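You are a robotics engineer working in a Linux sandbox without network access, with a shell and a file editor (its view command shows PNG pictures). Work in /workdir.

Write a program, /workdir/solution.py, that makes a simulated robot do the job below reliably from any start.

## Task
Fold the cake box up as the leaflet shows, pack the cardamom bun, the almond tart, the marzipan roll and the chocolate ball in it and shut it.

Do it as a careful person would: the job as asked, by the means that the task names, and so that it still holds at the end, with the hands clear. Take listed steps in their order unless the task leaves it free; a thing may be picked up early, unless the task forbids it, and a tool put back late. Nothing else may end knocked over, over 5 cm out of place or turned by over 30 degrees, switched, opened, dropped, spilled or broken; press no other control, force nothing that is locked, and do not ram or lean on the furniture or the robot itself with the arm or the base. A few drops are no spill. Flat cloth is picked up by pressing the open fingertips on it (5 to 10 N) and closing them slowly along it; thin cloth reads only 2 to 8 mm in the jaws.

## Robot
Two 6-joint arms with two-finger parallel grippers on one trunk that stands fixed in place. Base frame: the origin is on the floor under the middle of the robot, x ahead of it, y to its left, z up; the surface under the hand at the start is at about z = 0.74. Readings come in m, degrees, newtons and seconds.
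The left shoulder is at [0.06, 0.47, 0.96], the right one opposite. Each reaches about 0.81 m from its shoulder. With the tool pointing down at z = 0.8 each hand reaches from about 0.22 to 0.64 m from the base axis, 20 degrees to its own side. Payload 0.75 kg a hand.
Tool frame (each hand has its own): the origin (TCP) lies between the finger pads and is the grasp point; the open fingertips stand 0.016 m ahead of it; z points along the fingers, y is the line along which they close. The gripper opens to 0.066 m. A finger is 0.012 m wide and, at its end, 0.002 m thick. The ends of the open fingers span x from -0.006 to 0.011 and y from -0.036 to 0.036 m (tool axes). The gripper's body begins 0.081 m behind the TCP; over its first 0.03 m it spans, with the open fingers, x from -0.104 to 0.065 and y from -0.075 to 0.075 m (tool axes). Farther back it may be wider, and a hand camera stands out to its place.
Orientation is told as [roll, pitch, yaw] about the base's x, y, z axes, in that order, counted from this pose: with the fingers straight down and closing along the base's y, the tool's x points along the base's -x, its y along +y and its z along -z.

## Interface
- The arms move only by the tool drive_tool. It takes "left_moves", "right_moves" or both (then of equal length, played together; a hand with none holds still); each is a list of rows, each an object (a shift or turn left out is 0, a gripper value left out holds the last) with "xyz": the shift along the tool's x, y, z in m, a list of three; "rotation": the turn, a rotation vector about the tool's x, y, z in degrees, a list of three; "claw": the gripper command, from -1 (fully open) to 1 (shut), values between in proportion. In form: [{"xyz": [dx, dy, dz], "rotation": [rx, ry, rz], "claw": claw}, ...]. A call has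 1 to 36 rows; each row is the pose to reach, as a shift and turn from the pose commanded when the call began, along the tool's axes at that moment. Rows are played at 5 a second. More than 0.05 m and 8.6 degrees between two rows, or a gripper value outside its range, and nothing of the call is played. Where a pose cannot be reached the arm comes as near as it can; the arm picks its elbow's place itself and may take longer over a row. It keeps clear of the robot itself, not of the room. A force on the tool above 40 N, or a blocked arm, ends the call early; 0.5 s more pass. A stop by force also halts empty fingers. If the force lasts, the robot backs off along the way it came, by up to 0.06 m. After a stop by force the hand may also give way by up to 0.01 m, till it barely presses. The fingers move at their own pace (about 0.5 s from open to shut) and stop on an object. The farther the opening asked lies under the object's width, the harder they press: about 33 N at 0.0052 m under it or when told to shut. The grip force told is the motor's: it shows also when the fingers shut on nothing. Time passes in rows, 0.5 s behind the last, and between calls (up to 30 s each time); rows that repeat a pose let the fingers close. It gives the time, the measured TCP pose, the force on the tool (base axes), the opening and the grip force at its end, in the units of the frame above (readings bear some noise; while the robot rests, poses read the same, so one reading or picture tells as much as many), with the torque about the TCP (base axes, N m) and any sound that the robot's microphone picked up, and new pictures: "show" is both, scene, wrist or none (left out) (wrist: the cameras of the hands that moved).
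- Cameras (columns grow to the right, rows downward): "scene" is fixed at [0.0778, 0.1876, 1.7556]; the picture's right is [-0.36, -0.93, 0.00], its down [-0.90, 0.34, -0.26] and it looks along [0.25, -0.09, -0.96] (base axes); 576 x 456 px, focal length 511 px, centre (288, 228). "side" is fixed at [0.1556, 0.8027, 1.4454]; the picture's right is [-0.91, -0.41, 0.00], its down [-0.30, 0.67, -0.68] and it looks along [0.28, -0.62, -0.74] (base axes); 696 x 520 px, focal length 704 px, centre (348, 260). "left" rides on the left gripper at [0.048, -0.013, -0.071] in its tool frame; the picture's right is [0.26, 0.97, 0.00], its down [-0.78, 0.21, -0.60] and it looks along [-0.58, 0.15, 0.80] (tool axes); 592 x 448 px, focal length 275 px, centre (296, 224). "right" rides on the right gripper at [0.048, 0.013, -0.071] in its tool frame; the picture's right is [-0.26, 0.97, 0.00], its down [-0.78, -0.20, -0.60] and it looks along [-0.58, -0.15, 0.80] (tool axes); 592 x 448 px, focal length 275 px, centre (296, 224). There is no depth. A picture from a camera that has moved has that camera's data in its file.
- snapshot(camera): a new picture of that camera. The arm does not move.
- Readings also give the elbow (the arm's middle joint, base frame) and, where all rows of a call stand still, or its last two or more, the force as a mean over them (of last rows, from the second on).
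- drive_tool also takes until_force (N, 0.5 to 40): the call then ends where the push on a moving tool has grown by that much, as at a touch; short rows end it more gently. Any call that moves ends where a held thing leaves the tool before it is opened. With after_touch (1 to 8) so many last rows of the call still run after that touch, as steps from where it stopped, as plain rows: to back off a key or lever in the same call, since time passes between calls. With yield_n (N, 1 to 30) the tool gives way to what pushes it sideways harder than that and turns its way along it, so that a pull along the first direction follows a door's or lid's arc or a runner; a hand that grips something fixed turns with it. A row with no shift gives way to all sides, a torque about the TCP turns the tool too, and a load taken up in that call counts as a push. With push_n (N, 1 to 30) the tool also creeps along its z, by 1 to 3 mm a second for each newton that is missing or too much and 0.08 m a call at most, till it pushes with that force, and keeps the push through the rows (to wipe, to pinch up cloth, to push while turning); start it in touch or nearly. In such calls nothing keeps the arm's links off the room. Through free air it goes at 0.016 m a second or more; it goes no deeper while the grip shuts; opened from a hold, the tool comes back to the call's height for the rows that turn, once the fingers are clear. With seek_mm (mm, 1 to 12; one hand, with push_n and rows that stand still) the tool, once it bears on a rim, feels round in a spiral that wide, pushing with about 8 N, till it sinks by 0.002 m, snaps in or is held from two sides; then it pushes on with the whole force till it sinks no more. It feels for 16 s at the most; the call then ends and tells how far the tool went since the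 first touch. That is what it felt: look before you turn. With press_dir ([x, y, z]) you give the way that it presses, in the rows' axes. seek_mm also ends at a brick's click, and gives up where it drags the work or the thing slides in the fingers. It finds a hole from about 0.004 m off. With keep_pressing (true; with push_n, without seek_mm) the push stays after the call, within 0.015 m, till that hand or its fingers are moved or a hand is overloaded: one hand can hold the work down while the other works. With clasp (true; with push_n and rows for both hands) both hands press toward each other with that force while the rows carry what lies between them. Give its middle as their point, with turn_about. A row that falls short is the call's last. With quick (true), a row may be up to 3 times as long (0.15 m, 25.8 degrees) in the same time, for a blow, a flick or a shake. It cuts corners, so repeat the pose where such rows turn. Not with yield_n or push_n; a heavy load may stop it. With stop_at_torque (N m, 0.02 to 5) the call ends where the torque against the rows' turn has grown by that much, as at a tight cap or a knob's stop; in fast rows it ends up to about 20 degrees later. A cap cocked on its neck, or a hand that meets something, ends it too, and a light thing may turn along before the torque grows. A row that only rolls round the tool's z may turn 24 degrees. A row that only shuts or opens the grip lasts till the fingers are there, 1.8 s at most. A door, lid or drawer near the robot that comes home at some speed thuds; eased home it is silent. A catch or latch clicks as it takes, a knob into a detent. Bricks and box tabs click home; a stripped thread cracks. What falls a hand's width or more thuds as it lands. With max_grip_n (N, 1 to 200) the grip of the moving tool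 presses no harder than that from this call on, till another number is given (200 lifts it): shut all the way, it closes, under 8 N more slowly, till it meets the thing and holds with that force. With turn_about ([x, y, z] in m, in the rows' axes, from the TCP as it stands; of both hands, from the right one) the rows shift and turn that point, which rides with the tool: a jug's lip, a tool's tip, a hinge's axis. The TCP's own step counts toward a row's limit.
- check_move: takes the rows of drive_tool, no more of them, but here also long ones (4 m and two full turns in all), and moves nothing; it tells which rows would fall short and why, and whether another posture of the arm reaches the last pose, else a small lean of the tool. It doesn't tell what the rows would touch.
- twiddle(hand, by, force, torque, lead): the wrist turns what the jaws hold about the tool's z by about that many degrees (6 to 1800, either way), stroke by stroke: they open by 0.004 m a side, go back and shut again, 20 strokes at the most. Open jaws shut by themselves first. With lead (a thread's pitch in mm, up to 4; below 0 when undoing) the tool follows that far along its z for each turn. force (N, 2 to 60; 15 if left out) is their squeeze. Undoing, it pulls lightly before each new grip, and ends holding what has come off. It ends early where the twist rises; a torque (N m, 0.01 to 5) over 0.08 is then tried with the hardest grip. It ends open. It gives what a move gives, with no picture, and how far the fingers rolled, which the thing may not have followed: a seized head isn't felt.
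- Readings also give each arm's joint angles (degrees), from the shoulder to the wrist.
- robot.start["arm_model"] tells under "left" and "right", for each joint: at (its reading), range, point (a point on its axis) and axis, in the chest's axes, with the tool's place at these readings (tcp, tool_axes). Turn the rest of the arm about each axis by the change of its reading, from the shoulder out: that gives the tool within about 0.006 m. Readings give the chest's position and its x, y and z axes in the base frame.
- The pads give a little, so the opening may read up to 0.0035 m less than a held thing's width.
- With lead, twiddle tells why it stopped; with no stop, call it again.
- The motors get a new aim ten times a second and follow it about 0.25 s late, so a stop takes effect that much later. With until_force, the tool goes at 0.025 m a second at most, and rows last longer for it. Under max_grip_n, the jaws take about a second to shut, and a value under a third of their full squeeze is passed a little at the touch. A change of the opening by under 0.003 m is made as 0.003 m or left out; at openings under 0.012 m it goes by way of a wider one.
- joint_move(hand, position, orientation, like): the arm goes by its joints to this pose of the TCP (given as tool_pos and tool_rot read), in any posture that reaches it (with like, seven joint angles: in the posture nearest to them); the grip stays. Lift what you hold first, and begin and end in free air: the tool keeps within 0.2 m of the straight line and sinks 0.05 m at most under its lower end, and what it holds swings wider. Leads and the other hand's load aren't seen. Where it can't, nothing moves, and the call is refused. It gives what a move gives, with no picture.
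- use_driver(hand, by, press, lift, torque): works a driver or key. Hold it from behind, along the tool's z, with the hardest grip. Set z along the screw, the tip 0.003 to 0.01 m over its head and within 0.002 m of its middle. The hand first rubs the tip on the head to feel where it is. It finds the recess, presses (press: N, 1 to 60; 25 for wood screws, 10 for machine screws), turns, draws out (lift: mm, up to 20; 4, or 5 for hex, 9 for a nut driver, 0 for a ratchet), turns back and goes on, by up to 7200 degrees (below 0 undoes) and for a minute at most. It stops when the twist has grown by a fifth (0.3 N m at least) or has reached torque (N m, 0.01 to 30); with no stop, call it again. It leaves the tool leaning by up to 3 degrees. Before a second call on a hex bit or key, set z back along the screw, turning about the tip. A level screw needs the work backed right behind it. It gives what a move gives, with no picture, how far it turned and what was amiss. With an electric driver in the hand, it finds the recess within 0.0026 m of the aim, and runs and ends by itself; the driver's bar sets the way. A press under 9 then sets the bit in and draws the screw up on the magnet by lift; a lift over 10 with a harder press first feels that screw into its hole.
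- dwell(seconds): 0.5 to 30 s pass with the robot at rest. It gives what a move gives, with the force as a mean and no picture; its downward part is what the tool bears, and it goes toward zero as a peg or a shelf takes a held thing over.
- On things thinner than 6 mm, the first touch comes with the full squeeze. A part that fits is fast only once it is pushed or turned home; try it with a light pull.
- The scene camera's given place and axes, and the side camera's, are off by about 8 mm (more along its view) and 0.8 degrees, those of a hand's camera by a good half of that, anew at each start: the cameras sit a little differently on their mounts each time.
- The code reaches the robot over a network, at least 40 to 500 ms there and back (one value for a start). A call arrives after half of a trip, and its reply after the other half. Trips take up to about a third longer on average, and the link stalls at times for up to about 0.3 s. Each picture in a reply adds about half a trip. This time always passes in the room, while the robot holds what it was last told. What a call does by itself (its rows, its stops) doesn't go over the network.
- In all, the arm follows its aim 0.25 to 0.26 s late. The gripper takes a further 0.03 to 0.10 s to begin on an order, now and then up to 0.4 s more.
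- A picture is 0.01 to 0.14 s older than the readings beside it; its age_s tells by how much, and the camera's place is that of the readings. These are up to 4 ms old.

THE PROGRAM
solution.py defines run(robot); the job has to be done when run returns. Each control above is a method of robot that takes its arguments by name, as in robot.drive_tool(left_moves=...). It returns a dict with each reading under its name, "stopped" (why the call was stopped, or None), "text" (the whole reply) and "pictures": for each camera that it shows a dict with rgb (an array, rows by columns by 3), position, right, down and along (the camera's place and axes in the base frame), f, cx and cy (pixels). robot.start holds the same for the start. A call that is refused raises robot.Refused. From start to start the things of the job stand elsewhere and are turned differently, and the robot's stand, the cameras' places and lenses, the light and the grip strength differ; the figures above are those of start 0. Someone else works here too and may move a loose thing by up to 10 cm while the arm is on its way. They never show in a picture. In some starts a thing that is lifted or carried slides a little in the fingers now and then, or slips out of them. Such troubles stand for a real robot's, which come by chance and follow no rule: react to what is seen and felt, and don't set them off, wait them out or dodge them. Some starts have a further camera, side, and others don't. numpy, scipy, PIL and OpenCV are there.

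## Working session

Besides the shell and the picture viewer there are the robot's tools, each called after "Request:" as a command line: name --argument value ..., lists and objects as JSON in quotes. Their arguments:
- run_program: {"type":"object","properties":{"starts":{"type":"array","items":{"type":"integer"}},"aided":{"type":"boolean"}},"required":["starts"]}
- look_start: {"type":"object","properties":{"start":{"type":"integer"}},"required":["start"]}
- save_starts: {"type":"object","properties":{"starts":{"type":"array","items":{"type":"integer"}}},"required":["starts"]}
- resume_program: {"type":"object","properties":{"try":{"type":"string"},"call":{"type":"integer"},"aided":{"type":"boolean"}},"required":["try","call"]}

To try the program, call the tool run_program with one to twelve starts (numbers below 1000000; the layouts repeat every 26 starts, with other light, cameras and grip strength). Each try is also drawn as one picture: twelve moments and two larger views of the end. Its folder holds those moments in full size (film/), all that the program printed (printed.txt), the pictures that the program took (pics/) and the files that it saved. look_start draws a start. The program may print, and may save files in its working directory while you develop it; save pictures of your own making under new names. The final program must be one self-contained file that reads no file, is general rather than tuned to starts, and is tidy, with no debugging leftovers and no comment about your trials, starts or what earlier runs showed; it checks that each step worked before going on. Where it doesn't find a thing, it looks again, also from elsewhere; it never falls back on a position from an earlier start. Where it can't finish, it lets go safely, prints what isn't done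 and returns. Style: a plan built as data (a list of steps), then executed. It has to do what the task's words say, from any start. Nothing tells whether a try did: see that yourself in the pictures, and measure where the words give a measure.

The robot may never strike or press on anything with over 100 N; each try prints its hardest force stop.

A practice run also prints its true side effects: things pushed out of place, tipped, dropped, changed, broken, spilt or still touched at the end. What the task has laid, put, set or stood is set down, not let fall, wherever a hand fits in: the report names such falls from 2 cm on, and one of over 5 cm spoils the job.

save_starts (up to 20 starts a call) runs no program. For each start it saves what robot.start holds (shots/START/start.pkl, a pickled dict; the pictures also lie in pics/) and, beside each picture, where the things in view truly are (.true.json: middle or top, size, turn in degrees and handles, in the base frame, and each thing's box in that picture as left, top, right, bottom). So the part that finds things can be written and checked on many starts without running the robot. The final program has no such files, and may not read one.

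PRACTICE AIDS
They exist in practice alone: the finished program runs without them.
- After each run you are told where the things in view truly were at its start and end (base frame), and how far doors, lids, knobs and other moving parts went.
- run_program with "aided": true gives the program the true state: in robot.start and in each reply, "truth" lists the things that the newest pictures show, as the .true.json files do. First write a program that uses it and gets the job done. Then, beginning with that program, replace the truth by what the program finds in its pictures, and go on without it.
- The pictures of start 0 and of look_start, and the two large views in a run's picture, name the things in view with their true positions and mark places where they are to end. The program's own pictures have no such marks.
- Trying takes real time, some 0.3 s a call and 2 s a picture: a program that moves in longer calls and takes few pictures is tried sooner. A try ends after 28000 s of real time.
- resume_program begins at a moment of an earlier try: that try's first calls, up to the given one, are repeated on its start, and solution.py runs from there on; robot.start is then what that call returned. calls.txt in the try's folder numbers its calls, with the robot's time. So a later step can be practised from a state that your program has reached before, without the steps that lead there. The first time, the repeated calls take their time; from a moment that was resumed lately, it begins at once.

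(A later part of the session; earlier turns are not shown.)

```bash
cd /workdir && cat fin/f_fold.py
```

```text
# ------------------------------------------------------------------------------ breaking the creases

def seat(job, hinge, force, setback, lean=0, width=JAWS):
    """Press the left hand's inner fingertip on the card behind a crease. Rows are (lean, width, claw)."""
    def pose(row):
        lean, width, claw = row
        return hinge.aim((-setback, 3 + 2 * sin(lean)), lean, claw, finger=-width / 2)

    job.land('left', lambda: pose((lean, width, width)))
    job.loose = [{hinge.name: (max(-3, job.angle(hinge.name) - 15), min(108, job.angle(hinge.name) + 48))}]
    bearing = Bearing(job.rig, 'left', force, pose)
    bearing.build((lean, width, None))
    return bearing


def unseat(job, hinge, bearing):
    """Open, stand the hand up, lift it and see what angle the crease has kept."""
    for _ in range(4):
        lean = max(1, np.degrees(np.arcsin(bearing.arm.aim.axes[2, 1] * hinge.outer)))
        widths = ramp(bearing.arm.width, JAWS, max(2, int(lean / 7) + 1))
        bearing.asked *= 0.55
        rows = [(lean, widths[0], widths[0]), *zip(ramp(lean, 0, len(widths)), widths, widths)]
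        if job.move('left', bearing.aims(rows), speed=40, swing=8.01, grip=200):
            break
    job.lift('left')
    job.look(hinge.view, [job.rig.picture('left')])


def pinch_up(job, hinge, squeeze, top, pull=0):
    """First lift of a flat panel: one tip on the table behind its edge, one on the card; squeeze and lean."""
    arm, span, lean = job.arms['left'], hinge.length + 4, -1.3
    width = min(JAWS, span + 5)
    bearing = seat(job, hinge, 24, 4, lean, width)
    unloaded = arm.torque @ arm.tips()[1][:, 0]
    for _ in range(12):
        axes = arm.tips()[1]
        drop = -axes[2, 1] * hinge.outer * width
        if drop > 2.9 or drop > 1.9 and abs(arm.torque @ axes[:, 0] - unloaded) > 0.35:
            break
        lean -= np.clip(0.6 * (2.2 - drop), 0.25, 0.7)
        bearing.go([(lean, width, None)], hold=1, gain=0.3)
    bearing.pull = job.vector(*-pull * polar(hinge.outward))
    bearing.go([(lean, w, span - 10) for w in np.linspace(width, span, 3)], hold=6, grip=squeeze)
    for goal in ramp(lean, top, 6):
        if arm.width < span - 8 or arm.width < span - 6 and arm.squeeze < 2:
            break
        bearing.go([(a, arm.width, None) for a in ramp(lean, goal, 6 if lean < 10 else 3)], chunk=9)
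        lean = goal
    bearing.pull = np.zeros(3)
    unseat(job, hinge, bearing)


def lever_up(job, hinge, most=None):
    """Bend a panel that is off the table further: catch its edge on the outer finger and lean, to most at most."""
    arm, length, rest, top = job.arms['left'], hinge.length, job.angle(hinge.name), 45
    setback = min(22, 61 - length * cos(rest), 0.6 * rest)
    bearing = seat(job, hinge, 20, setback)
    least = 0 if most is None else setback * cos(top) + length * cos(most - top) - 3
    bearing.go([(0, w, least) for w in ramp(JAWS, setback + length * cos(rest), 3)], hold=6, grip=6)
    edge = np.sqrt(length ** 2 - min(length, abs(arm.width - setback + 1)) ** 2)

    def width(lean):
        return setback * cos(lean) + np.sqrt(max(4, length ** 2 - (edge + setback * sin(lean)) ** 2))

    for start, end in zip(np.linspace(0, top, 7), ramp(0, top, 6)):
        excess = arm.width - width(start)
        bearing.go([(lean, max(3, width(lean) + excess), None) for lean in ramp(start, end, 3)])
    bearing.go([(top, arm.width, None)], hold=5)
    unseat(job, hinge, bearing)


def fold_over(job, hinge, angle):
    """Fold a standing panel far over toward the inner finger, so that it springs back to upright."""
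    setback, top = min(42, 60 - hinge.length * cos(job.angle(hinge.name))), 42
    bearing = seat(job, hinge, 18, setback)
    if 'side' in hinge.name:
        job.loose += [{hinge.name.replace('side', f'{end} ear'): (-45, 10)} for end in ('front', 'back')]
    width = (setback - 1) * sin(angle) / sin(angle - top)
    bearing.go([(lean, JAWS, None) for lean in ramp(0, top, 10)], chunk=2)
    bearing.go([(top, w, w) for w in ramp(JAWS, width, 12)], hold=3, grip=20)
    job.rig.dwell(6)
    bearing.asked *= 0.8
    bearing.go([(top, w, w) for w in ramp(width, JAWS, 6)], chunk=30, grip=200)
    unseat(job, hinge, bearing)


def bend(job, name, goal, spot, most=None):
    """Work a crease until it stays at goal by itself."""
    hinge, folds = Hinge(job, name), 0
    for stroke in range(16):
        if job.angle(name) >= goal or folds == 3:
            return
        place(job, spot)
        if job.angle(name) < 7:
            pinch_up(job, hinge, (9, 8, 11)[stroke % 3], 41 - 0.6 * job.angle(name) if name == 'inner wall' else 34)
        elif job.angle(name) < 58:
            lever_up(job, hinge, most)
        else:
            fold_over(job, hinge, max(140, goal + 67) + 3 * folds)
            folds += 1


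def swing_ear(job, side, end):
    """One fingertip stands on the floor while the other swings an ear far round toward it."""
    sx, sy, name = (1 if side == 'right' else -1), (1 if end == 'back' else -1), f'{side} {end} ear'
    start, bulge = max(0, job.angle(name)), max(0, 50 * cos(job.angle(f'{side} side')))

    def along(angle):
        return np.array([-sx * sin(angle), sy * cos(angle)])

    pin, angles = 44 * along(160), np.linspace(start, 155, 15)
    reaches = [np.interp(a, (start, 160), (28, 44)) * along(a) + (3 + max(0, bulge * cos(a)) / 2) * along(a - 90) - pin
               for a in angles]
    reaches.insert(0, JAWS * along(start - 80))
    spins = np.unwrap([heading(reach) for reach in reaches], period=360)
    rows = list(zip(spins, np.minimum(np.linalg.norm(reaches, axis=1), JAWS), [start, *angles]))

    def pose(row, flip):
        spin, width, angle = row
        slant, jaws = np.array([sx * np.interp(angle, (35, 90), (-7, 3)), 0]), polar(spin)
        slant += (7 - slant @ jaws) * jaws
        aim = job.aim((*pin + (sx * 91.4, sy * 73.3), 3), heading(slant), np.hypot(*slant), spin + 180 * flip, width)
        return aim._replace(offset=(flip - 0.5) * width)

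    def wrist_turn(flip):
        with suppress(Unreachable):
            return np.abs(np.unwrap([job.arms['left'].joints(pose(row, flip))[5] for row in rows])).max()
        return np.inf

    flip = min((0, 1), key=wrist_turn)
    job.land('left', lambda: pose(rows[0], flip), 0.082)
    job.loose = [{f'{side} side': (66, 99), name: (-20, 100)}]
    bearing = Bearing(job.rig, 'left', 22, lambda row: pose(row, flip))
    bearing.build(rows[0])
    bearing.go(rows[1:], hold=15, speed=25)
    spin, width, _ = rows[1 + np.argmin(np.abs(angles - 83))]
    bearing.asked *= 0.7
    bearing.go(list(zip(ramp(spins[-1], spin, 6), ramp(rows[-1][1], min(JAWS, width + 12), 6), [99] * 6)), 9, speed=20)
    job.lift('left', 0.085)
    job.look(Hinge(job, f'{side} side', (0, sy * 73.3 + 30)).view, [job.rig.picture('left')])


def turn_in_ear(job, side, end, goal, spot):
    for _ in range(3):
        if job.angle(f'{side} {end} ear') < goal:
            place(job, spot)
            swing_ear(job, side, end)


# ------------------------------------------------------------------------------- the front wall

SIDES = ('left', 'right')
LOCKED = {'front wall': 90, 'inner wall': 180, 'left side': 90, 'right side': 90, 'left front ear': 90,
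          'right front ear': 90}
ROLL = {'front wall': (44, 100), 'inner wall': (12, 186)}


def hold_floor(job):
    job.hold_down('left', (-5, 45, 3), -90, 27, 90, 20)


def wedge_front(job, spot):
    """The right hand gets under the raised inner wall and lifts the front wall, while the left holds the floor."""
    place(job, spot)
    hold_floor(job)
    job.loose = [{'front wall': (-2, 70), 'inner wall': (0, 60)}, *({f'{side} side': (60, 99)} for side in SIDES)]
    hinge, edge = Hinge(job, 'front wall', slant=True), 60 + 54 * cos(job.angle('inner wall'))

    def tip(place, force=(0, 0)):
        return hinge.aim(place, -42, JAWS, force, JAWS / 2)

    def behind(angle, push=1):
        return tip(48 * polar(angle) + 2 * polar(angle - 90) + (0, 1.5), push * min(4, angle / 10) * polar(angle + 90))

    job.travel('right', tip((edge + 8, 70)))
    job.move('right', [tip((edge + 8, 14))], speed=20, hold=1, free=True)
    for aims in ([tip((edge + 6, 4)), tip((edge - 12, 4))], [tip((88, 22), (-1, 2))], [tip((66, 4), (-2, 0))],
                 [tip((57, 8), (-2, 2)), tip((49, 18), (-2, 3)), behind(30)], [behind(45), behind(60)],
                 [behind(72), behind(81)]):
        job.move('right', aims, speed=10, hold=2)
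    job.rig.dwell(1.5)
    job.move('right', [behind(66, 0), behind(48, 0), tip((50, 34)), tip((95, 85))], speed=20, hold=1)
    job.lift('left', 0.09)
    job.survey()


def straddle(job, place, lean, width, force=(0, 0), claw=None, finger=-1):
    """The right hand astride the front wall, with its inner (-1) or outer (1) fingertip at a place."""
    near = job.local(np.r_[0.305, job.at(0, -70, 0)[1:]])[0]
    hinge = Hinge(job, 'front wall', (np.clip(near, -55, 0), 0), 270, slant=True)
    return hinge.aim(place, -lean, width if claw is None else claw, force, finger * width / 2)


def clinch(job):
    """Squeeze the doubled wall and slide the fingers down it, which drags its tabs into their slots."""
    arm, level = job.arms['right'], 17

    def height():
        return job.local(arm.tips()[0])[2]

    def clicked():
        return job.rig.clicks >= 2

    for squeeze, force in ((12, 23), (15, 27), (9, 23)):
        while height() < 10 and level < 28:
            level += 3
            job.ease('right', [straddle(job, (-12, level), 0, 15)], speed=6, hold=4, grip=200)
        job.move('right', [straddle(job, (-8, level), 0, 9, claw=0)], speed=8, hold=4, grip=200)
        if arm.width > 20 or clicked():
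            break
        job.move('right', [arm.aim], hold=4, grip=squeeze)
        lower = straddle(job, (-8, height() - 1), 0, 9, claw=0)
        with suppress(Unreachable):
            Bearing(job.rig, 'right', force, lambda _: lower).build(None, clicked)
        job.ease('right', [raised(arm.aim, 0)] * 2, hold=1)
        if clicked():
            job.expect(LOCKED)
            job.loose = []
            break
    aim, gape = raised(arm.aim, 0), 40 if clicked() else JAWS
    job.ease('right', [aim._replace(claw=w) for w in (14, 22, 22, 22, 40, gape, gape)] + [raised(aim, 0.1)], hold=1,
             grip=200)


def roll_front(job, spot):
    """Push the front wall upright and the inner wall over it and down."""
    if job.angle('left side') < 86:
        place(job, Spot((360, 180, 0), (345, 90, -10), (400, 245, 10)))
        carry(job, job.box[:3].copy(), 'left')
    carry(job, clear_pose(job, spot))
    place(job, spot)
    hold_floor(job)
    tip, job.loose, job.rig.clicks = partial(straddle, job), [ROLL], 0

    def pushing(wall, bend, lean, width=None, force=4, gap=0):
        """The inner fingertip is on the inner wall; with no width given, the outer one is behind the front wall.

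        It pushes near the ridge at first, or else the weaker of the two creases there takes the whole bend.
        """
        reach, slope = np.interp(bend, (95, 120, 155), (near, near + 12, 46)), wall + bend
        top = 53.2 * polar(wall)
        spot = top + 6.7 * polar(wall + min(90, 0.65 * (bend - 20))) + reach * polar(slope)
        gap += 3.5 + (52 - reach) * np.tan(np.radians(np.clip(113 - lean - slope, 0, 40)))
        spot += gap * polar(slope - 90)
        if width is None:
            jaws, out = polar(-lean), polar(wall - 90)
            width = max((top + 2 * out - spot) @ jaws, (2 - spot @ out) / (jaws @ out))
        return tip(spot + (0, 1.5), lean, width, force * polar(min(slope + 90, wall + 185)))

    def behind(wall, lean=33, width=JAWS, force=2, gap=2):
        """The outer fingertip is on the front wall."""
        return tip(47 * polar(wall) + gap * polar(wall - 90), lean, width, force * polar(wall + 90), finger=1)

    wall, bend = job.angle('front wall'), job.angle('inner wall')
    near = 21 if bend < 70 else 13
    if bend < 70:
        start = pushing(wall, bend, 30, 0, 0, 20)
        above = raised(start, 0.06)
        stages = [([pushing(wall + 5, bend + 3, 30, 0, 1), pushing(max(70, wall), bend + 12, 30, 0, 3),
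                    pushing(85, max(55, bend + 20), 30, 0)], None),
                  ([pushing(87, max(70, bend + 22), 27, 30), pushing(88, 90, 22)], None)]
    else:
        start = behind(wall, force=0, gap=8)
        above = start._replace(place=start.place - 0.06 * start.axes[:, 2])
        stages = [([behind(wall + 10), behind(74), behind(84)], None),
                  ([behind(86, 30, 56), behind(87, 27, 48), behind(87, 24, 41), pushing(88, 95, 20)], None)]
    stages += [([pushing(89, 105, 17), pushing(89, 120, 12)], 14),
               ([pushing(89, 135, 7, force=5), pushing(89, 150, 3, force=6)], None),
               ([tip((-25, 17), 0, 29)], None), ([tip((-20, 17), 0, 22, claw=0)], 15),
               ([tip((-15, 17), 0, 17, claw=0)], 22)]
    job.travel('right', above)
    job.move('right', [start], speed=20, hold=1, free=True)
    job.expect({'front wall': 52, 'inner wall': 107})
    for aims, grip in stages:
        job.move('right', aims, speed=8, hold=4, grip=grip)
    clinch(job)
    job.lift('left', 0.09)
    look_at_roll(job)


def look_at_roll(job):
    """The front wall stays upright only while the inner wall is down behind it."""
    job.survey()
    if rolled(job):
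        job.expect({'inner wall': 180})


def rolled(job):
    return job.angle('front wall') > 80


def locked(job):
    return rolled(job) and job.rig.clicks >= 2


def press_ridge(job):
    """Press on the inner edge of the rolled wall's top, to push tabs that are in their slots home."""
    arm = job.arms['right']
    lean = next((lean for lean in (3, 6, 9) if arm.reaches(job.aim((-15, -66, 110), 90, lean, 180))), 12)

    def pose(_=None):
        return job.aim((-15, -69.5, 58), 90, lean, 180, 0)
    job.land('right', pose, 0.05)
    Bearing(job.rig, 'right', 26, pose).build(None, lambda: locked(job))
    job.lift('right', 0.05)


def lock_front(job, spot):
    if not rolled(job):
        roll_front(job, spot)
    else:
        place(job, spot)
        job.park('left')
        job.loose = [ROLL]
        job.land('right', lambda: straddle(job, (-20, 13), 0, 34), 0.07)
        clinch(job)
    if rolled(job) and not locked(job):
        job.park('left')
        job.loose = [ROLL]
        press_ridge(job)
    if job.loose:
        look_at_roll(job)
```

```bash
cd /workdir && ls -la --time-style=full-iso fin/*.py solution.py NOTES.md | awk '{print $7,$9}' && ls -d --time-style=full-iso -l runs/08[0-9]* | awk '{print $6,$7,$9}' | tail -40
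```

```text
03:04:10.934291411 NOTES.md
05:21:51.137531741 fin/a_geom.py
03:00:38.712095647 fin/b_box.py
05:20:48.635531516 fin/c_arm.py
20:14:01.371698764 fin/d_find.py
05:20:48.636102176 fin/e_job.py
05:20:48.636589196 fin/f_fold.py
05:21:14.767646599 fin/g_pack.py
21:14:22.804177509 fin/hook.py
19:14:10.633968898 fin/t_cakes0.py
19:26:11.119411634 fin/t_cakes1.py
19:26:34.979284630 fin/t_cakes2.py
19:28:31.924605791 fin/t_cakes3.py
19:24:12.466852016 fin/t_cal.py
19:22:30.879275709 fin/t_col.py
21:54:38.878463380 fin/t_data.py
05:21:51.138929771 fin/t_dry.py
19:24:01.939007474 fin/t_find.py
19:13:25.409865584 fin/t_fit.py
19:19:40.454054040 fin/t_lay.py
03:04:10.884670540 solution.py
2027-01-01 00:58:16.906015317 runs/080_start48
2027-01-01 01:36:26.482098999 runs/081_start48
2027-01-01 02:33:42.362224578 runs/082_start130
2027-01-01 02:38:33.046235202 runs/082_start133
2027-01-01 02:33:45.246224684 runs/082_start136
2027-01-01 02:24:25.658204231 runs/082_start138
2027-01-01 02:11:23.466175643 runs/082_start139
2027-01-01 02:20:40.926196017 runs/082_start142
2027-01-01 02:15:05.562183760 runs/082_start143
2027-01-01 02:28:34.966213343 runs/082_start144
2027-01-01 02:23:52.150203006 runs/082_start148
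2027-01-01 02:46:31.394252686 runs/082_start150
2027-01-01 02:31:26.962219629 runs/082_start151
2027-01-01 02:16:45.554187415 runs/082_start154
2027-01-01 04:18:50.638455141 runs/083_start157
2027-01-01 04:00:35.782415124 runs/083_start158
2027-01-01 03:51:32.670395274 runs/083_start160
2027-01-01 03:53:20.998399233 runs/083_start161
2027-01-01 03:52:24.222397158 runs/083_start163
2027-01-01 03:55:34.162404100 runs/083_start166
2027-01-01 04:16:41.506450421 runs/083_start167
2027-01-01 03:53:03.598398597 runs/083_start171
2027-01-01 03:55:47.514404588 runs/083_start173
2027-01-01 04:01:05.490416210 runs/083_start175
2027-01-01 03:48:38.342388903 runs/083_start179
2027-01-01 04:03:04.070420544 runs/083_start181
19:50 mk3.sh 'CODE' appends fin/hook.py (RESUME='run/n', FIRST, LAST, SETUP(job), UNTIL); fin/t_dry.py = offline dry run. Start 104+k = layout k.
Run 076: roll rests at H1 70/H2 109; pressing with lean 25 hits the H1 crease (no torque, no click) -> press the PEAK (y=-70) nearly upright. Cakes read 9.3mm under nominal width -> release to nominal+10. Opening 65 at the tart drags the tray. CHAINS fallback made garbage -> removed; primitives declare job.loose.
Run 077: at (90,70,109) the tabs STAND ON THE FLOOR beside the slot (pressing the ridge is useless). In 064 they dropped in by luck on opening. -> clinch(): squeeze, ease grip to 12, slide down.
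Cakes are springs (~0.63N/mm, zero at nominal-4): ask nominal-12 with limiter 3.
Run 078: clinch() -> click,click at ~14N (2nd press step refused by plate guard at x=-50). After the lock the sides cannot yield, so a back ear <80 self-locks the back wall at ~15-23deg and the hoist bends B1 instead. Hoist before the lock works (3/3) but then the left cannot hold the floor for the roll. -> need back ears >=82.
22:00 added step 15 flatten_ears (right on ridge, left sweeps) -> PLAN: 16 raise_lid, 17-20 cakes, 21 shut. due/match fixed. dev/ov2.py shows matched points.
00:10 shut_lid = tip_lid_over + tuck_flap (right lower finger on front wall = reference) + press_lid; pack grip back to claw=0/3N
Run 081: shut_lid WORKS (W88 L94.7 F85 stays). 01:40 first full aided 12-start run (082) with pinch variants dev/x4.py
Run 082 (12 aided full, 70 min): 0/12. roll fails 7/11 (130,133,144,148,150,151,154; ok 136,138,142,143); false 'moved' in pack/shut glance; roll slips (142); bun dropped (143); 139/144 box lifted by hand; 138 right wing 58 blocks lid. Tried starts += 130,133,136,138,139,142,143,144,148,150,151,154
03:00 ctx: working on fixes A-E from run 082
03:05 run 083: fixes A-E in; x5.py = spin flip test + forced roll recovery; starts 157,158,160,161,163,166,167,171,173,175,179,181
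```

```bash
cd /workdir && cat fin/c_arm.py fin/e_job.py
```

```text
# ------------------------------------------------------------------------------ moving the arms

# Where the fingertips are to be. place is that of the point lying offset mm along the tool's y
# from the middle between them; claw is the opening to ask for (mm); force is to act on the world.
Aim = namedtuple('Aim', 'place axes claw force offset', defaults=(None, np.zeros(3), 0))
Drive = namedtuple('Drive', 'aim q lag command')


def raised(aim, height):
    return aim._replace(place=aim.place + height * UP, force=np.zeros(3))


def between(start, end, share):
    """A pose on the straight way between two."""
    return (start[0] + (end[0] - start[0]) * share, start[1] @ turn(turn_of(start[1].T @ end[1]) * share))


def steps_between(start, end, shift, swing):
    far, wide = np.linalg.norm(end[0] - start[0]), np.linalg.norm(turn_of(start[1].T @ end[1]))
    return max(1, int(np.ceil(max(far / shift, wide / swing) - 1e-6)))


class Arm:
    """One arm. Its joints are soft and stick, so each command leads the aim by what they will lack."""

    def __init__(self, hand, reply):
        self.hand, self.calibration, self.sliding, self.q = hand, np.zeros(18), np.zeros(6), None
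        self.read(reply)
        self.restart()

    def read(self, reply):
        def reading(name):
            return np.array(reply[f'{self.hand}_{name}'], float)

        rough = np.radians(reading('joint angles')[[0, 1, 3, 4, 5, 6]]) * JOINT_SIGN[self.hand]
        axes = Rotation.from_euler('xyz', reading('tool_rot'), degrees=True).as_matrix() @ DOWNWARD
        q = inverse(self.hand, reading('tool_pos'), axes, rough)
        if q is None or np.abs(q - rough).max() > 0.004:
            q = rough
        if self.q is not None:
            self.sliding = np.clip(self.sliding + (q - self.q) / np.radians(0.12), -1, 1)
        self.q, self.force, self.torque = q, reading('ft_force'), reading('ft_torque')
        self.width, self.squeeze = 1000 * float(reading('width')), float(reading('finger_force'))

    def restart(self):
        """Aim at where the arm is, as the robot itself does after a stop."""
        self.bias = np.zeros(6)
        self.drive = Drive(Aim(*self.tips()), self.q, np.zeros(6), forward(self.hand, self.q))

    def calibrate(self, calibration):
        self.calibration = calibration
        self.drive = self.drive._replace(aim=Aim(*self.tips(self.drive.q)))

    @property
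    def aim(self):
        return self.drive.aim._replace(claw=None)

    def tips(self, q=None):
        """The true place of the middle between the fingertips, and the tool's axes."""
        q = self.q if q is None else q
        place, axes = forward(self.hand, q + joint_errors(self.calibration, q))
        return place + axes @ TIP, axes

    def finger(self, sign):
        place, axes = self.tips()
        return place + axes[:, 1] * sign * self.width / 2000

    def borne(self):
        """The force with which the hand bears down, less the joints' friction."""
        lever = jacobian(self.q)[:3, 1]
        return (lever @ self.force + 2 * self.sliding[1] + 0.9 * self.sliding[2]) / lever[2]

    def joints(self, aim, near=None):
        place = aim.place - aim.axes @ (TIP + [0, aim.offset / 1000, 0])
        q = inverse(self.hand, place, aim.axes, near)
        if q is not None:
            q = q - joint_errors(self.calibration, q)
        if q is None or (q < JOINT_LOW).any() or (q > JOINT_HIGH).any():
            raise Unreachable(f'the {self.hand} hand does not reach {np.round(aim.place, 2)}')
        return q

    def reaches(self, *aims):
        try:
            return all(abs(self.joints(aim)[4]) > 0.2 for aim in aims)
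        except Unreachable:
            return False

    def plan(self, aims, speed, swing):
        """One Drive for each row on the way through these aims."""
        drives = [self.drive]
        for aim in aims:
            last = drives[-1].aim
            start = (last.place + last.axes[:, 1] * (aim.offset - last.offset) / 1000, last.axes)
            for share in ramp(0, 1, steps_between(start, aim, speed / 1000, swing)):
                force = last.force + (np.array(aim.force, float) - last.force) * share
                drives.append(self.follow(drives[-1], Aim(*between(start, aim, share), aim.claw, force, aim.offset)))
        return drives[1:]

    def follow(self, last, aim):
        q = self.joints(aim, last.q)
        lag = np.clip(last.lag + 4 * (q - last.q), -DEAD_BAND, DEAD_BAND)
        lever = aim.axes @ (TIP + [0, aim.offset / 1000, 0])
        give = jacobian(q).T @ np.r_[aim.force, np.cross(lever, aim.force)] / STIFFNESS
        loaded = np.array([1, np.clip(1 + aim.force[2] / 28, 0.55, 1), 1, 1, 1, 1])
        command = np.clip(q + lag * loaded - self.bias + give, JOINT_LOW, JOINT_HIGH)
        return Drive(aim, q, lag, forward(self.hand, command))


class Rig:
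    """Both arms and the cameras."""

    def __init__(self, robot):
        self.robot, self.reply, self.clicks, self.scene_pose = robot, robot.start, 0, None
        self.arms = {hand: Arm(hand, robot.start) for hand in SHOULDER}
        self.gains = {camera: white_balance(data['rgb']) for camera, data in robot.start['pictures'].items()}

    def take(self, reply):
        self.reply = reply
        self.clicks += sum(line.count('click') for line in reply['text'].split('\n') if line.startswith('heard'))
        for arm in self.arms.values():
            arm.read(reply)

    def dwell(self, seconds):
        self.take(self.robot.dwell(seconds=seconds))

    def picture(self, camera):
        data = self.robot.snapshot(camera=camera)['pictures'][camera]
        picture = Picture(camera, data, self.gains[camera], self.arms[camera].q if camera in self.arms else None)
        if camera in self.arms:
            picture.place, picture.axes = camera_pose(camera, self.arms[camera].calibration, picture.q)
        elif self.scene_pose:
            picture.place, picture.axes = self.scene_pose
        return picture

    def move(self, ways, speed=25, swing=5, hold=0, free=False, grip=None):
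        """Take hands through lists of aims, at so many mm and degrees a row; False if a force stopped them.

        hold repeats the last row, grip limits the squeeze from now on, and in free air the arms
        learn from where they come to rest. A stop slackens both arms, so a holding hand bears on again.
        """
        plans = {hand: self.arms[hand].plan(aims, speed, swing) for hand, aims in ways.items()}
        count = max(len(plan) for plan in plans.values()) + hold
        rows = [{hand: plan[min(i, len(plan) - 1)] for hand, plan in plans.items()} for i in range(count)]
        before = {hand: self.arms[hand].drive.q for hand in ways}
        for _ in range(count + 3):
            rows = rows[self.play(rows, {} if grip is None else {'max_grip_n': grip}):]
            stopped = self.reply['stopped']
            for hand, arm in self.arms.items():
                if stopped and hand not in ways and arm.aim.force.any():
                    self.play([{hand: arm.follow(arm.drive, arm.aim)}] * 3, {})
            if stopped and 'held' not in stopped:
                for hand in ways:
                    self.arms[hand].restart()
                return False
            if not rows:
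                break
        for hand in ways if free else ():
            arm = self.arms[hand]
            arm.bias += 0.4 * (np.abs(arm.drive.q - before[hand]) > DEAD_BAND) * (arm.q - arm.drive.q)
        return True

    def play(self, rows, options):
        """Play as many of the rows as fit into one call, and tell how many are done."""
        start = {hand: self.arms[hand].drive.command for hand in rows[0]}
        last, moves, source = start, {f'{hand}_moves': [] for hand in start}, []
        for i, row in enumerate(rows):
            parts = max(steps_between(last[hand], drive.command, 0.049, 8.4) for hand, drive in row.items())
            if i and (len(source) + parts > 36 or any(steps_between(start[hand], drive.command, 9, 150) > 1
                                                      for hand, drive in row.items())):
                break
            for hand, drive in row.items():
                origin, axes = start[hand]
                claw = {} if drive.aim.claw is None else {'claw': float(np.clip(1 - 2 * drive.aim.claw / JAWS, -1, 1))}
                for share in ramp(0, 1, parts):
                    place, turned = between(last[hand], drive.command, share)
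                    moves[f'{hand}_moves'].append({'xyz': (axes.T @ (place - origin)).tolist(),
                                                   'rotation': turn_of(axes.T @ turned).tolist(), **claw})
            last, source = {hand: drive.command for hand, drive in row.items()}, source + [i] * parts
        if 'short' in self.robot.check_move(**moves)['text']:
            raise Unreachable(f'the {" or ".join(start)} hand would fall short')
        self.take(self.robot.drive_tool(**moves, **options))
        stop = re.search(r'row (\d+)', self.reply['stopped'] or '')
        done = source[min(int(stop[1]), len(source)) - 1] if stop else source[-1]
        for hand, arm in self.arms.items():
            drive = rows[done].get(hand, arm.drive)
            arm.drive = drive._replace(command=forward(hand, arm.q)) if self.reply['stopped'] else drive
        return done if self.reply['stopped'] else done + 1

    def arc(self, hand, start, end):
        """Aims on the way from one aim to another on which the joints turn evenly."""
        arm = self.arms[hand]
        first, last = arm.joints(start, arm.drive.q), arm.joints(end)
        count = int(np.abs(last - first).max() / 0.08) + 1
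        return [Aim(*arm.tips(first + (last - first) * share), end.claw) for share in ramp(0, 1, count)]


class Bearing:
    """One hand bears on the work with a steady force while it goes through rows; pose makes a row an Aim."""

    def __init__(self, rig, hand, force, pose):
        self.rig, self.arm, self.force, self.pose = rig, rig.arms[hand], force, pose
        self.asked, self.pull = 0.7 * force, np.zeros(3)

    def aims(self, rows):
        return [self.pose(row)._replace(force=self.pull - self.asked * UP) for row in rows]

    def trim(self, moved, gain=0.45):
        """Ask for more or less force after a move; tells how much was lacking."""
        if not moved:
            self.asked *= 0.75
            return self.force
        lack = min(self.force - self.arm.borne(), 1.5 * (32 - np.linalg.norm(self.arm.force)))
        self.asked = np.clip(self.asked + np.clip(lack * gain, -6, 6), 3, 50)
        return lack

    def go(self, rows, chunk=3, hold=0, gain=0.45, speed=40, grip=None):
        """Play rows a few at a time and trim the force in between."""
        for i in range(0, len(rows), chunk):
            way, last = {self.arm.hand: self.aims(rows[i:i + chunk])}, i + chunk >= len(rows)
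            lack = self.trim(self.rig.move(way, speed, 8.01, hold * last, grip=grip), gain)
        return lack

    def build(self, row, done=bool):
        for gain in (0.9, 0.8, 0.6, 0.5, 0.5):
            if -3 < self.go([row], hold=1, gain=gain) < 3 or done():
                break


# ------------------------------------------------------------------------ looking and getting about

PARKING = {'left': Aim(np.array([0.30, 0.42, 0.98]), DOWNWARD, JAWS),
           'right': Aim(np.array([0.30, -0.35, 0.98]), DOWNWARD, JAWS)}


class Job:
    """The robot, with what it knows of the box and of the room on the table.

    loose lists the groups of creases that were worked since the last look, each as {name: range}.
    """

    def __init__(self, robot):
        self.rig = Rig(robot)
        self.arms, self.box, self.room = self.rig.arms, np.zeros(3 + len(CREASES)), None
        self.loose, self.sighted, self.packed, self.tray = [], {}, set(), None

    def angle(self, name):
        return self.box[SLOT[name]]

    def expect(self, angles):
        for name, angle in angles.items():
            self.box[SLOT[name]] = angle

    def vector(self, x, y, z=0):
        return turn([0, 0, self.box[2]]) @ [x, y, z]

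    def at(self, x, y, z):
        return np.r_[self.box[:2] / 1000, TABLE] + self.vector(x, y, z) / 1000

    def local(self, place):
        return 1000 * (place - self.at(0, 0, 0)) @ turn([0, 0, self.box[2]])

    def aim(self, place, toward, lean, spin, claw=None):
        """An Aim told in the box's frame."""
        return Aim(self.at(*place), leaning(toward + self.box[2], lean, spin + self.box[2]), claw)

    def move(self, hand, aims, **how):
        return self.rig.move({hand: aims}, **how)

    def travel(self, hand, aim):
        """Bring a hand to an aim through free air, over whatever part of the box is in the way."""
        start, outline = self.arms[hand].aim, edge_places(panel_poses(self.box[None]))[0]
        line = np.linspace(start.place[:2], aim.place[:2], 12)
        near = np.linalg.norm(outline[:, None, :2] - line, axis=2).min(1) < 0.07
        height = outline[near, 2].max(initial=TABLE + 0.045) + 0.022
        first, last = (raised(end, max(0, height - end.place[2])) for end in (start, aim))
        way = [first] * int(height > start.place[2]) + self.rig.arc(hand, first, last) + [aim]
        if not self.move(hand, way, speed=40, swing=7.5, hold=1, free=True, grip=200):
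            raise Failed(f'the {hand} hand met something on its way')

    def park(self, *hands):
        for hand in hands:
            if np.linalg.norm(self.arms[hand].aim.place - PARKING[hand].place) > 0.01:
                self.travel(hand, PARKING[hand])

    def ease(self, hand, aims, **how):
        """A move that takes load off a hand: it is begun anew if the load that is still on stops it."""
        if not any(self.move(hand, aims, **how) for _ in range(3)):
            raise Failed(f'the {hand} hand is caught')

    def lift(self, hand, height=0.08):
        """Take the force off a hand and raise it."""
        aim = self.arms[hand].aim
        self.ease(hand, [raised(aim, 0), raised(aim, height)], hold=1)

    def let_go(self):
        """Free both hands from whatever they hold or bear on."""
        for hand, arm in self.arms.items():
            aim = raised(arm.aim, 0)._replace(claw=min(JAWS, arm.width + 14))
            if aim.place[2] < TABLE + 0.075 or arm.squeeze > 2:
                back = aim._replace(place=aim.place - 0.025 * aim.axes[:, 2])
                for way in ([aim, aim, back, raised(back, 0.07)], [aim, aim, raised(aim, 0.08)]):
                    with suppress(Failed):
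                        self.ease(hand, way, speed=15, hold=1, grip=200)
                        break

    def find(self):
        """Find the box anywhere on the table: with the scene camera, or else from a hand held high."""
        self.park('left', 'right')
        state = find_box(self.rig.picture('scene'), self.box)
        for y in (0.2, 0.05, 0.3):
            if state is None:
                self.travel('left', Aim(np.array([0.32, y, 1.02]), leaning(180, 10, 90), JAWS))
                state = find_box(self.rig.picture('left'), self.box)
        if state is None:
            raise Failed('the box is nowhere to be seen')
        self.box = state

    def fit(self, pictures):
        """Fit the box to pictures, searching wider where it doesn't fit well nearby."""
        near = fit_box(pictures, self.box, self.loose)
        wide = fit_box(pictures, self.box, self.loose, 30, 14) if near.match < 0.75 else near
        return wide if wide.match > near.match + 0.08 else near

    def look(self, view, earlier=()):
        """Measure the box from a view of the left hand; where it fits poorly, find it anew and look again."""
        if not self.arms['right'].aim.force.any():
            self.park('right')
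        fits = []
        for enough in (0.66, 0.5, 0.5):
            with suppress(Unreachable):
                self.travel('left', view())
            fits.append(self.fit([self.rig.picture('left'), *earlier, self.rig.picture('scene')]))
            best, earlier = max(fits, key=lambda fit: fit.match), ()
            if best.match > enough:
                self.box, self.loose = best.state, []
                return
            if self.arms['right'].aim.force.any():
                self.lift('right')
            with suppress(Failed):
                self.find()
        raise Failed('the box does not look as it should')

    def survey(self):
        """Measure the whole box, from higher up once its lid is raised."""
        place, spin = ((-40, 150, 230), 90) if self.angle('back wall') > 10 else ((0, 35, 145), 0)
        self.look(lambda: self.aim(place, 0, 0, spin, JAWS))

    def make_sure(self):
        """Check with the scene camera that the box is still where it was."""
        scene = self.rig.picture('scene')
        near, wide = (fit_box([scene], self.box, (), *span) for span in ((5, 2.5), (30, 14)))
        best = wide if wide.match > near.match + 0.1 else near
        if bare_share(scene, self.box) > 0.05 or np.abs(best.state - self.box)[:3].max() > 7:
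            raise Moved('the box has been moved')

    def glance(self, hand):
        """Check from just above that the box is still where it was, and true up its place."""
        fit = fit_box([self.rig.picture(hand)], self.box, shift=5, spin=2.5)
        if fit.match > 0.6:
            self.box[:3] = fit.state[:3]
        else:
            self.make_sure()

    def land(self, hand, target, height=0.07):
        """Set a hand down gently at target(), an Aim on the box."""
        self.travel(hand, raised(target(), height)._replace(claw=JAWS))
        self.glance(hand)
        hover = [raised(target(), height)] * int((JAWS - target().claw) / 20)
        self.move(hand, [*hover, raised(target(), 0.01)], hold=1, free=True)
        self.move(hand, [target()], speed=4)

    def hold_down(self, hand, place, toward, lean, spin, force, claw=0):
        """Keep the box where it is with the fingertips of one hand."""
        def pose(_=None):
            return self.aim(place, toward, lean, spin, claw)
        self.land(hand, pose, 0.08)
        bearing = Bearing(self.rig, hand, force, pose)
        bearing.build(None)
        return bearing


# Each crease's middle, the heading toward its panel's free edge, and how far that is.
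HINGES = {'right side': ((91.4, 0), 0, 53.5), 'left side': ((-91.4, 0), 180, 53.5),
          'right wing': ((86.3, 200), 0, 46.1), 'left wing': ((-86.3, 200), 180, 46.1),
          'flap': ((0, 273), 90, 45.3), 'inner wall': ((0, -136.4), -90, 51.6),
          'front wall': ((0, -76.5), -90, 61), 'back wall': ((0, 76.6), 90, 196)}


class Hinge:
    """A crease seen from its end: places and forces are (out, up), out being toward the free edge."""

    def __init__(self, job, name, shift=(0, 0), spin=None, slant=False):
        middle, self.outward, self.length = HINGES[name]
        self.job, self.name, self.middle, self.slant = job, name, np.add(middle, shift), slant
        self.spin = self.outward % 180 if spin is None else spin
        self.outer = 1 if cos(self.outward - self.spin) > 0 else -1

    def aim(self, place, lean, claw=None, force=(0, 0), finger=0):
        """The fingers lean outward; finger is how far outward of their middle the placed point lies."""
        out = polar(self.outward)
        aim = self.job.aim((*self.middle + out * place[0], place[1]), self.outward, lean, self.spin, claw)
        axes = aim.axes @ turn([0, self.slant * self.outer * max(-7, lean / 4), 0])
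        return Aim(aim.place, axes, claw, self.job.vector(*out * force[0], force[1]), self.outer * finger)

    def view(self):
        aim = self.aim((-85, 120), 22, JAWS)
        return aim._replace(place=aim.place + self.job.vector(0, 0.06 * ('wing' in self.name)))


# Fingertip places and tool directions (toward, lean, spin) from which each hand looks at the flat blank.
CALIBRATION_VIEWS = {
    'left': [((30, 150, 130), 0, 0, 0), ((40, 60, 110), -90, 30, 30), ((40, -60, 100), -60, 20, 90),
             ((0, 60, 110), 180, 25, 90), ((-40, 120, 130), 180, 15, 170), ((20, 200, 130), 90, 15, 140)],
    'right': [((40, -150, 130), 90, 20, 90), ((40, -60, 100), 70, 40, 130), ((0, -70, 110), 110, 35, 180),
              ((0, -100, 90), 90, 35, 60), ((-20, -170, 110), 90, 5, 170), ((-30, -160, 120), 120, 20, 0)]}


def calibrate(job):
    """Find the flat blank and use it as a target to learn where hands and cameras truly are."""
    job.rig.scene_pose = None
    job.find()
    state, before, pictures = job.box.copy(), job.rig.picture('scene'), []
    for hand, views in CALIBRATION_VIEWS.items():
        job.box[:3] = np.clip(state[:3], (330, 100, -10), (400, 200 if hand == 'left' else 150, 10))
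        for view in views:
            with suppress(Unreachable):
                job.travel(hand, job.aim(*view, JAWS))
                pictures.append(job.rig.picture(hand))
        job.park(hand)
    calibrations, job.box, count = fit_arms(pictures, state)
    scene, pivot = job.rig.picture('scene'), job.at(0, 0, 0)
    first, last = (locate_camera(picture, job.box, pivot, (0.015, 0.014)) for picture in (before, scene))
    corners = np.array([job.at(90, -130, 0), job.at(90, 130, 0)])
    drift = np.abs(scene.project(corners, *first[:2]) - scene.project(corners, *last[:2])).max()
    if count < 4 or min(first[-1], last[-1]) < 0.35 and max(first[-1], last[-1]) > 0.5 or drift > 2.5:
        raise Failed('the pictures of the blank do not agree')
    for hand, calibration in calibrations.items():
        job.arms[hand].calibrate(calibration)
    job.rig.scene_pose = scene.place, scene.axes = last[:2]
    job.room = free_room([scene, *pictures], job.box)


# ---------------------------------------------------------------------------------- moving the box

# Where the box has to lie for some work: the best pose (x, y, yaw), the bounds within which the
# work can be done, and places on the table (box frame) that the hand needs for it.
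Spot = namedtuple('Spot', 'home low high needs', defaults=((),))


def cramped(job, spot, poses):
    """For each pose of the box, how much (mm) it lacks of a safe distance from the leaflet and the tray."""
    outline = job.local(edge_places(panel_poses(job.box[None]))[0, ::3])
    x, y = np.vstack([outline[outline[:, 2] < 60, :2], np.reshape(spot.needs, (-1, 2))]).T
    c, s = cos(poses[:, 2:]), sin(poses[:, 2:])
    places = poses[:, None, :2] + np.dstack([c * x - s * y, s * x + c * y])
    return np.maximum(15 - np.nan_to_num(sample(job.room, cells(places / 1000)), nan=99).min(1), 0)


def clear_pose(job, spot):
    """The pose well within a spot's bounds that keeps the box best clear of other things."""
    steps = np.linspace(np.add(spot.low, (9, 9, 4)), np.subtract(spot.high, (9, 9, 4)), 9).T
    poses = np.vstack([spot.home, np.stack(np.meshgrid(*steps), -1).reshape(-1, 3)])
    return poses[np.argmin(6 * cramped(job, spot, poses) + np.abs(poses - spot.home) @ [1, 1, 3])]


def drag(job, goal):
    """Slide the flat blank to a pose with a fingertip of each hand on it."""
    start = job.box.copy()

    def pin(place, lean, share):
        job.box[:3] = start[:3] + (goal - start[:3]) * share
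        aim = job.aim((*place, 3), 90 - job.box[2], lean, 90, 0)
        job.box[:3] = start[:3]
        return aim

    def choose(hand, places, leans):
        for place, lean in product(places, leans):
            ends = [pin(place, lean, share) for share in (0, 1)]
            if min(end.place[0] for end in ends) > 0.275 and job.arms[hand].reaches(*ends, raised(ends[1], 0.08)):
                return place, lean
        raise Failed(f'the {hand} hand cannot get at the blank')

    pins = {'left': choose('left', [(0, 200), (70, 200), (70, 105), (70, 50), (120, 100), (120, 30)], [0]),
            'right': choose('right', [(0, -160), (70, -160)], [8, 15, 22, 29, 36])}
    holds = {hand: job.hold_down(hand, (*place, 3), 90 - job.box[2], lean, 90, 15)
             for hand, (place, lean) in pins.items()}
    start = job.box.copy()
    for hand, hold in holds.items():
        hold.pose = partial(pin, *pins[hand])
        hold.pull = 3 * unit(hold.pose(1).place - hold.pose(0).place)
    for shares in np.minimum(ramp(0, 1.5, 24), 1).reshape(6, 4):
        moved = job.rig.move({hand: hold.aims(shares) for hand, hold in holds.items()}, speed=30)
        lags = [(hold.pose(shares[-1]).place - hold.arm.tips()[0]) * [1000, 1000, 0] for hold in holds.values()]
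        for hold, lag in zip(holds.values(), lags):
            hold.trim(moved)
            hold.pull = np.clip(hold.pull + 0.2 * lag, -7, 7)
        if shares[-1] == 1 and np.abs(lags).max() < 5:
            break
    job.box[:3] = goal
    job.lift('left')
    job.lift('right')
    job.park('right')


def carry(job, goal, side='right'):
    """Take a standing side between the fingers, which sets it upright, and move the box by it."""
    hinge, height = Hinge(job, f'{side} side', spin=0), 36 if job.packed else 22

    def astride():
        return hinge.aim((45 / np.tan(np.radians(job.angle(hinge.name))), height), 0, 40)

    job.park('right')
    job.travel('left', raised(astride(), 0.06))
    job.glance('left')
    names = [hinge.name] + [f'{side} front ear'] * int(job.angle('front wall') > 20)
    job.loose = [{name: (job.angle(name) - 6, job.angle(name) + 18)} for name in names]
    job.move('left', [astride()], speed=15, hold=1, free=True)
    job.move('left', [astride()._replace(claw=0)], hold=4, grip=20)
    job.box[:3] = goal
    job.move('left', [hinge.aim((0, height + 1), 0)], speed=15, swing=4, hold=1)
    opened = hinge.aim((0, height + 1), 0, 40)
    job.move('left', [opened, opened, raised(opened, 0.06)], speed=15, hold=1, grip=200)
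    job.look(hinge.view)


def place(job, spot):
    """Bring the box to a spot, unless it is there."""
    for _ in range(3):
        pose, goal = job.box[:3], clear_pose(job, spot)
        now, best = cramped(job, spot, np.array([pose, goal]))
        if (pose >= spot.low).all() and (pose <= spot.high).all() and now < best + 10:
            return
        if job.angle('right side') > 48:
            carry(job, goal)
        else:
            drag(job, goal)
            job.survey()
```

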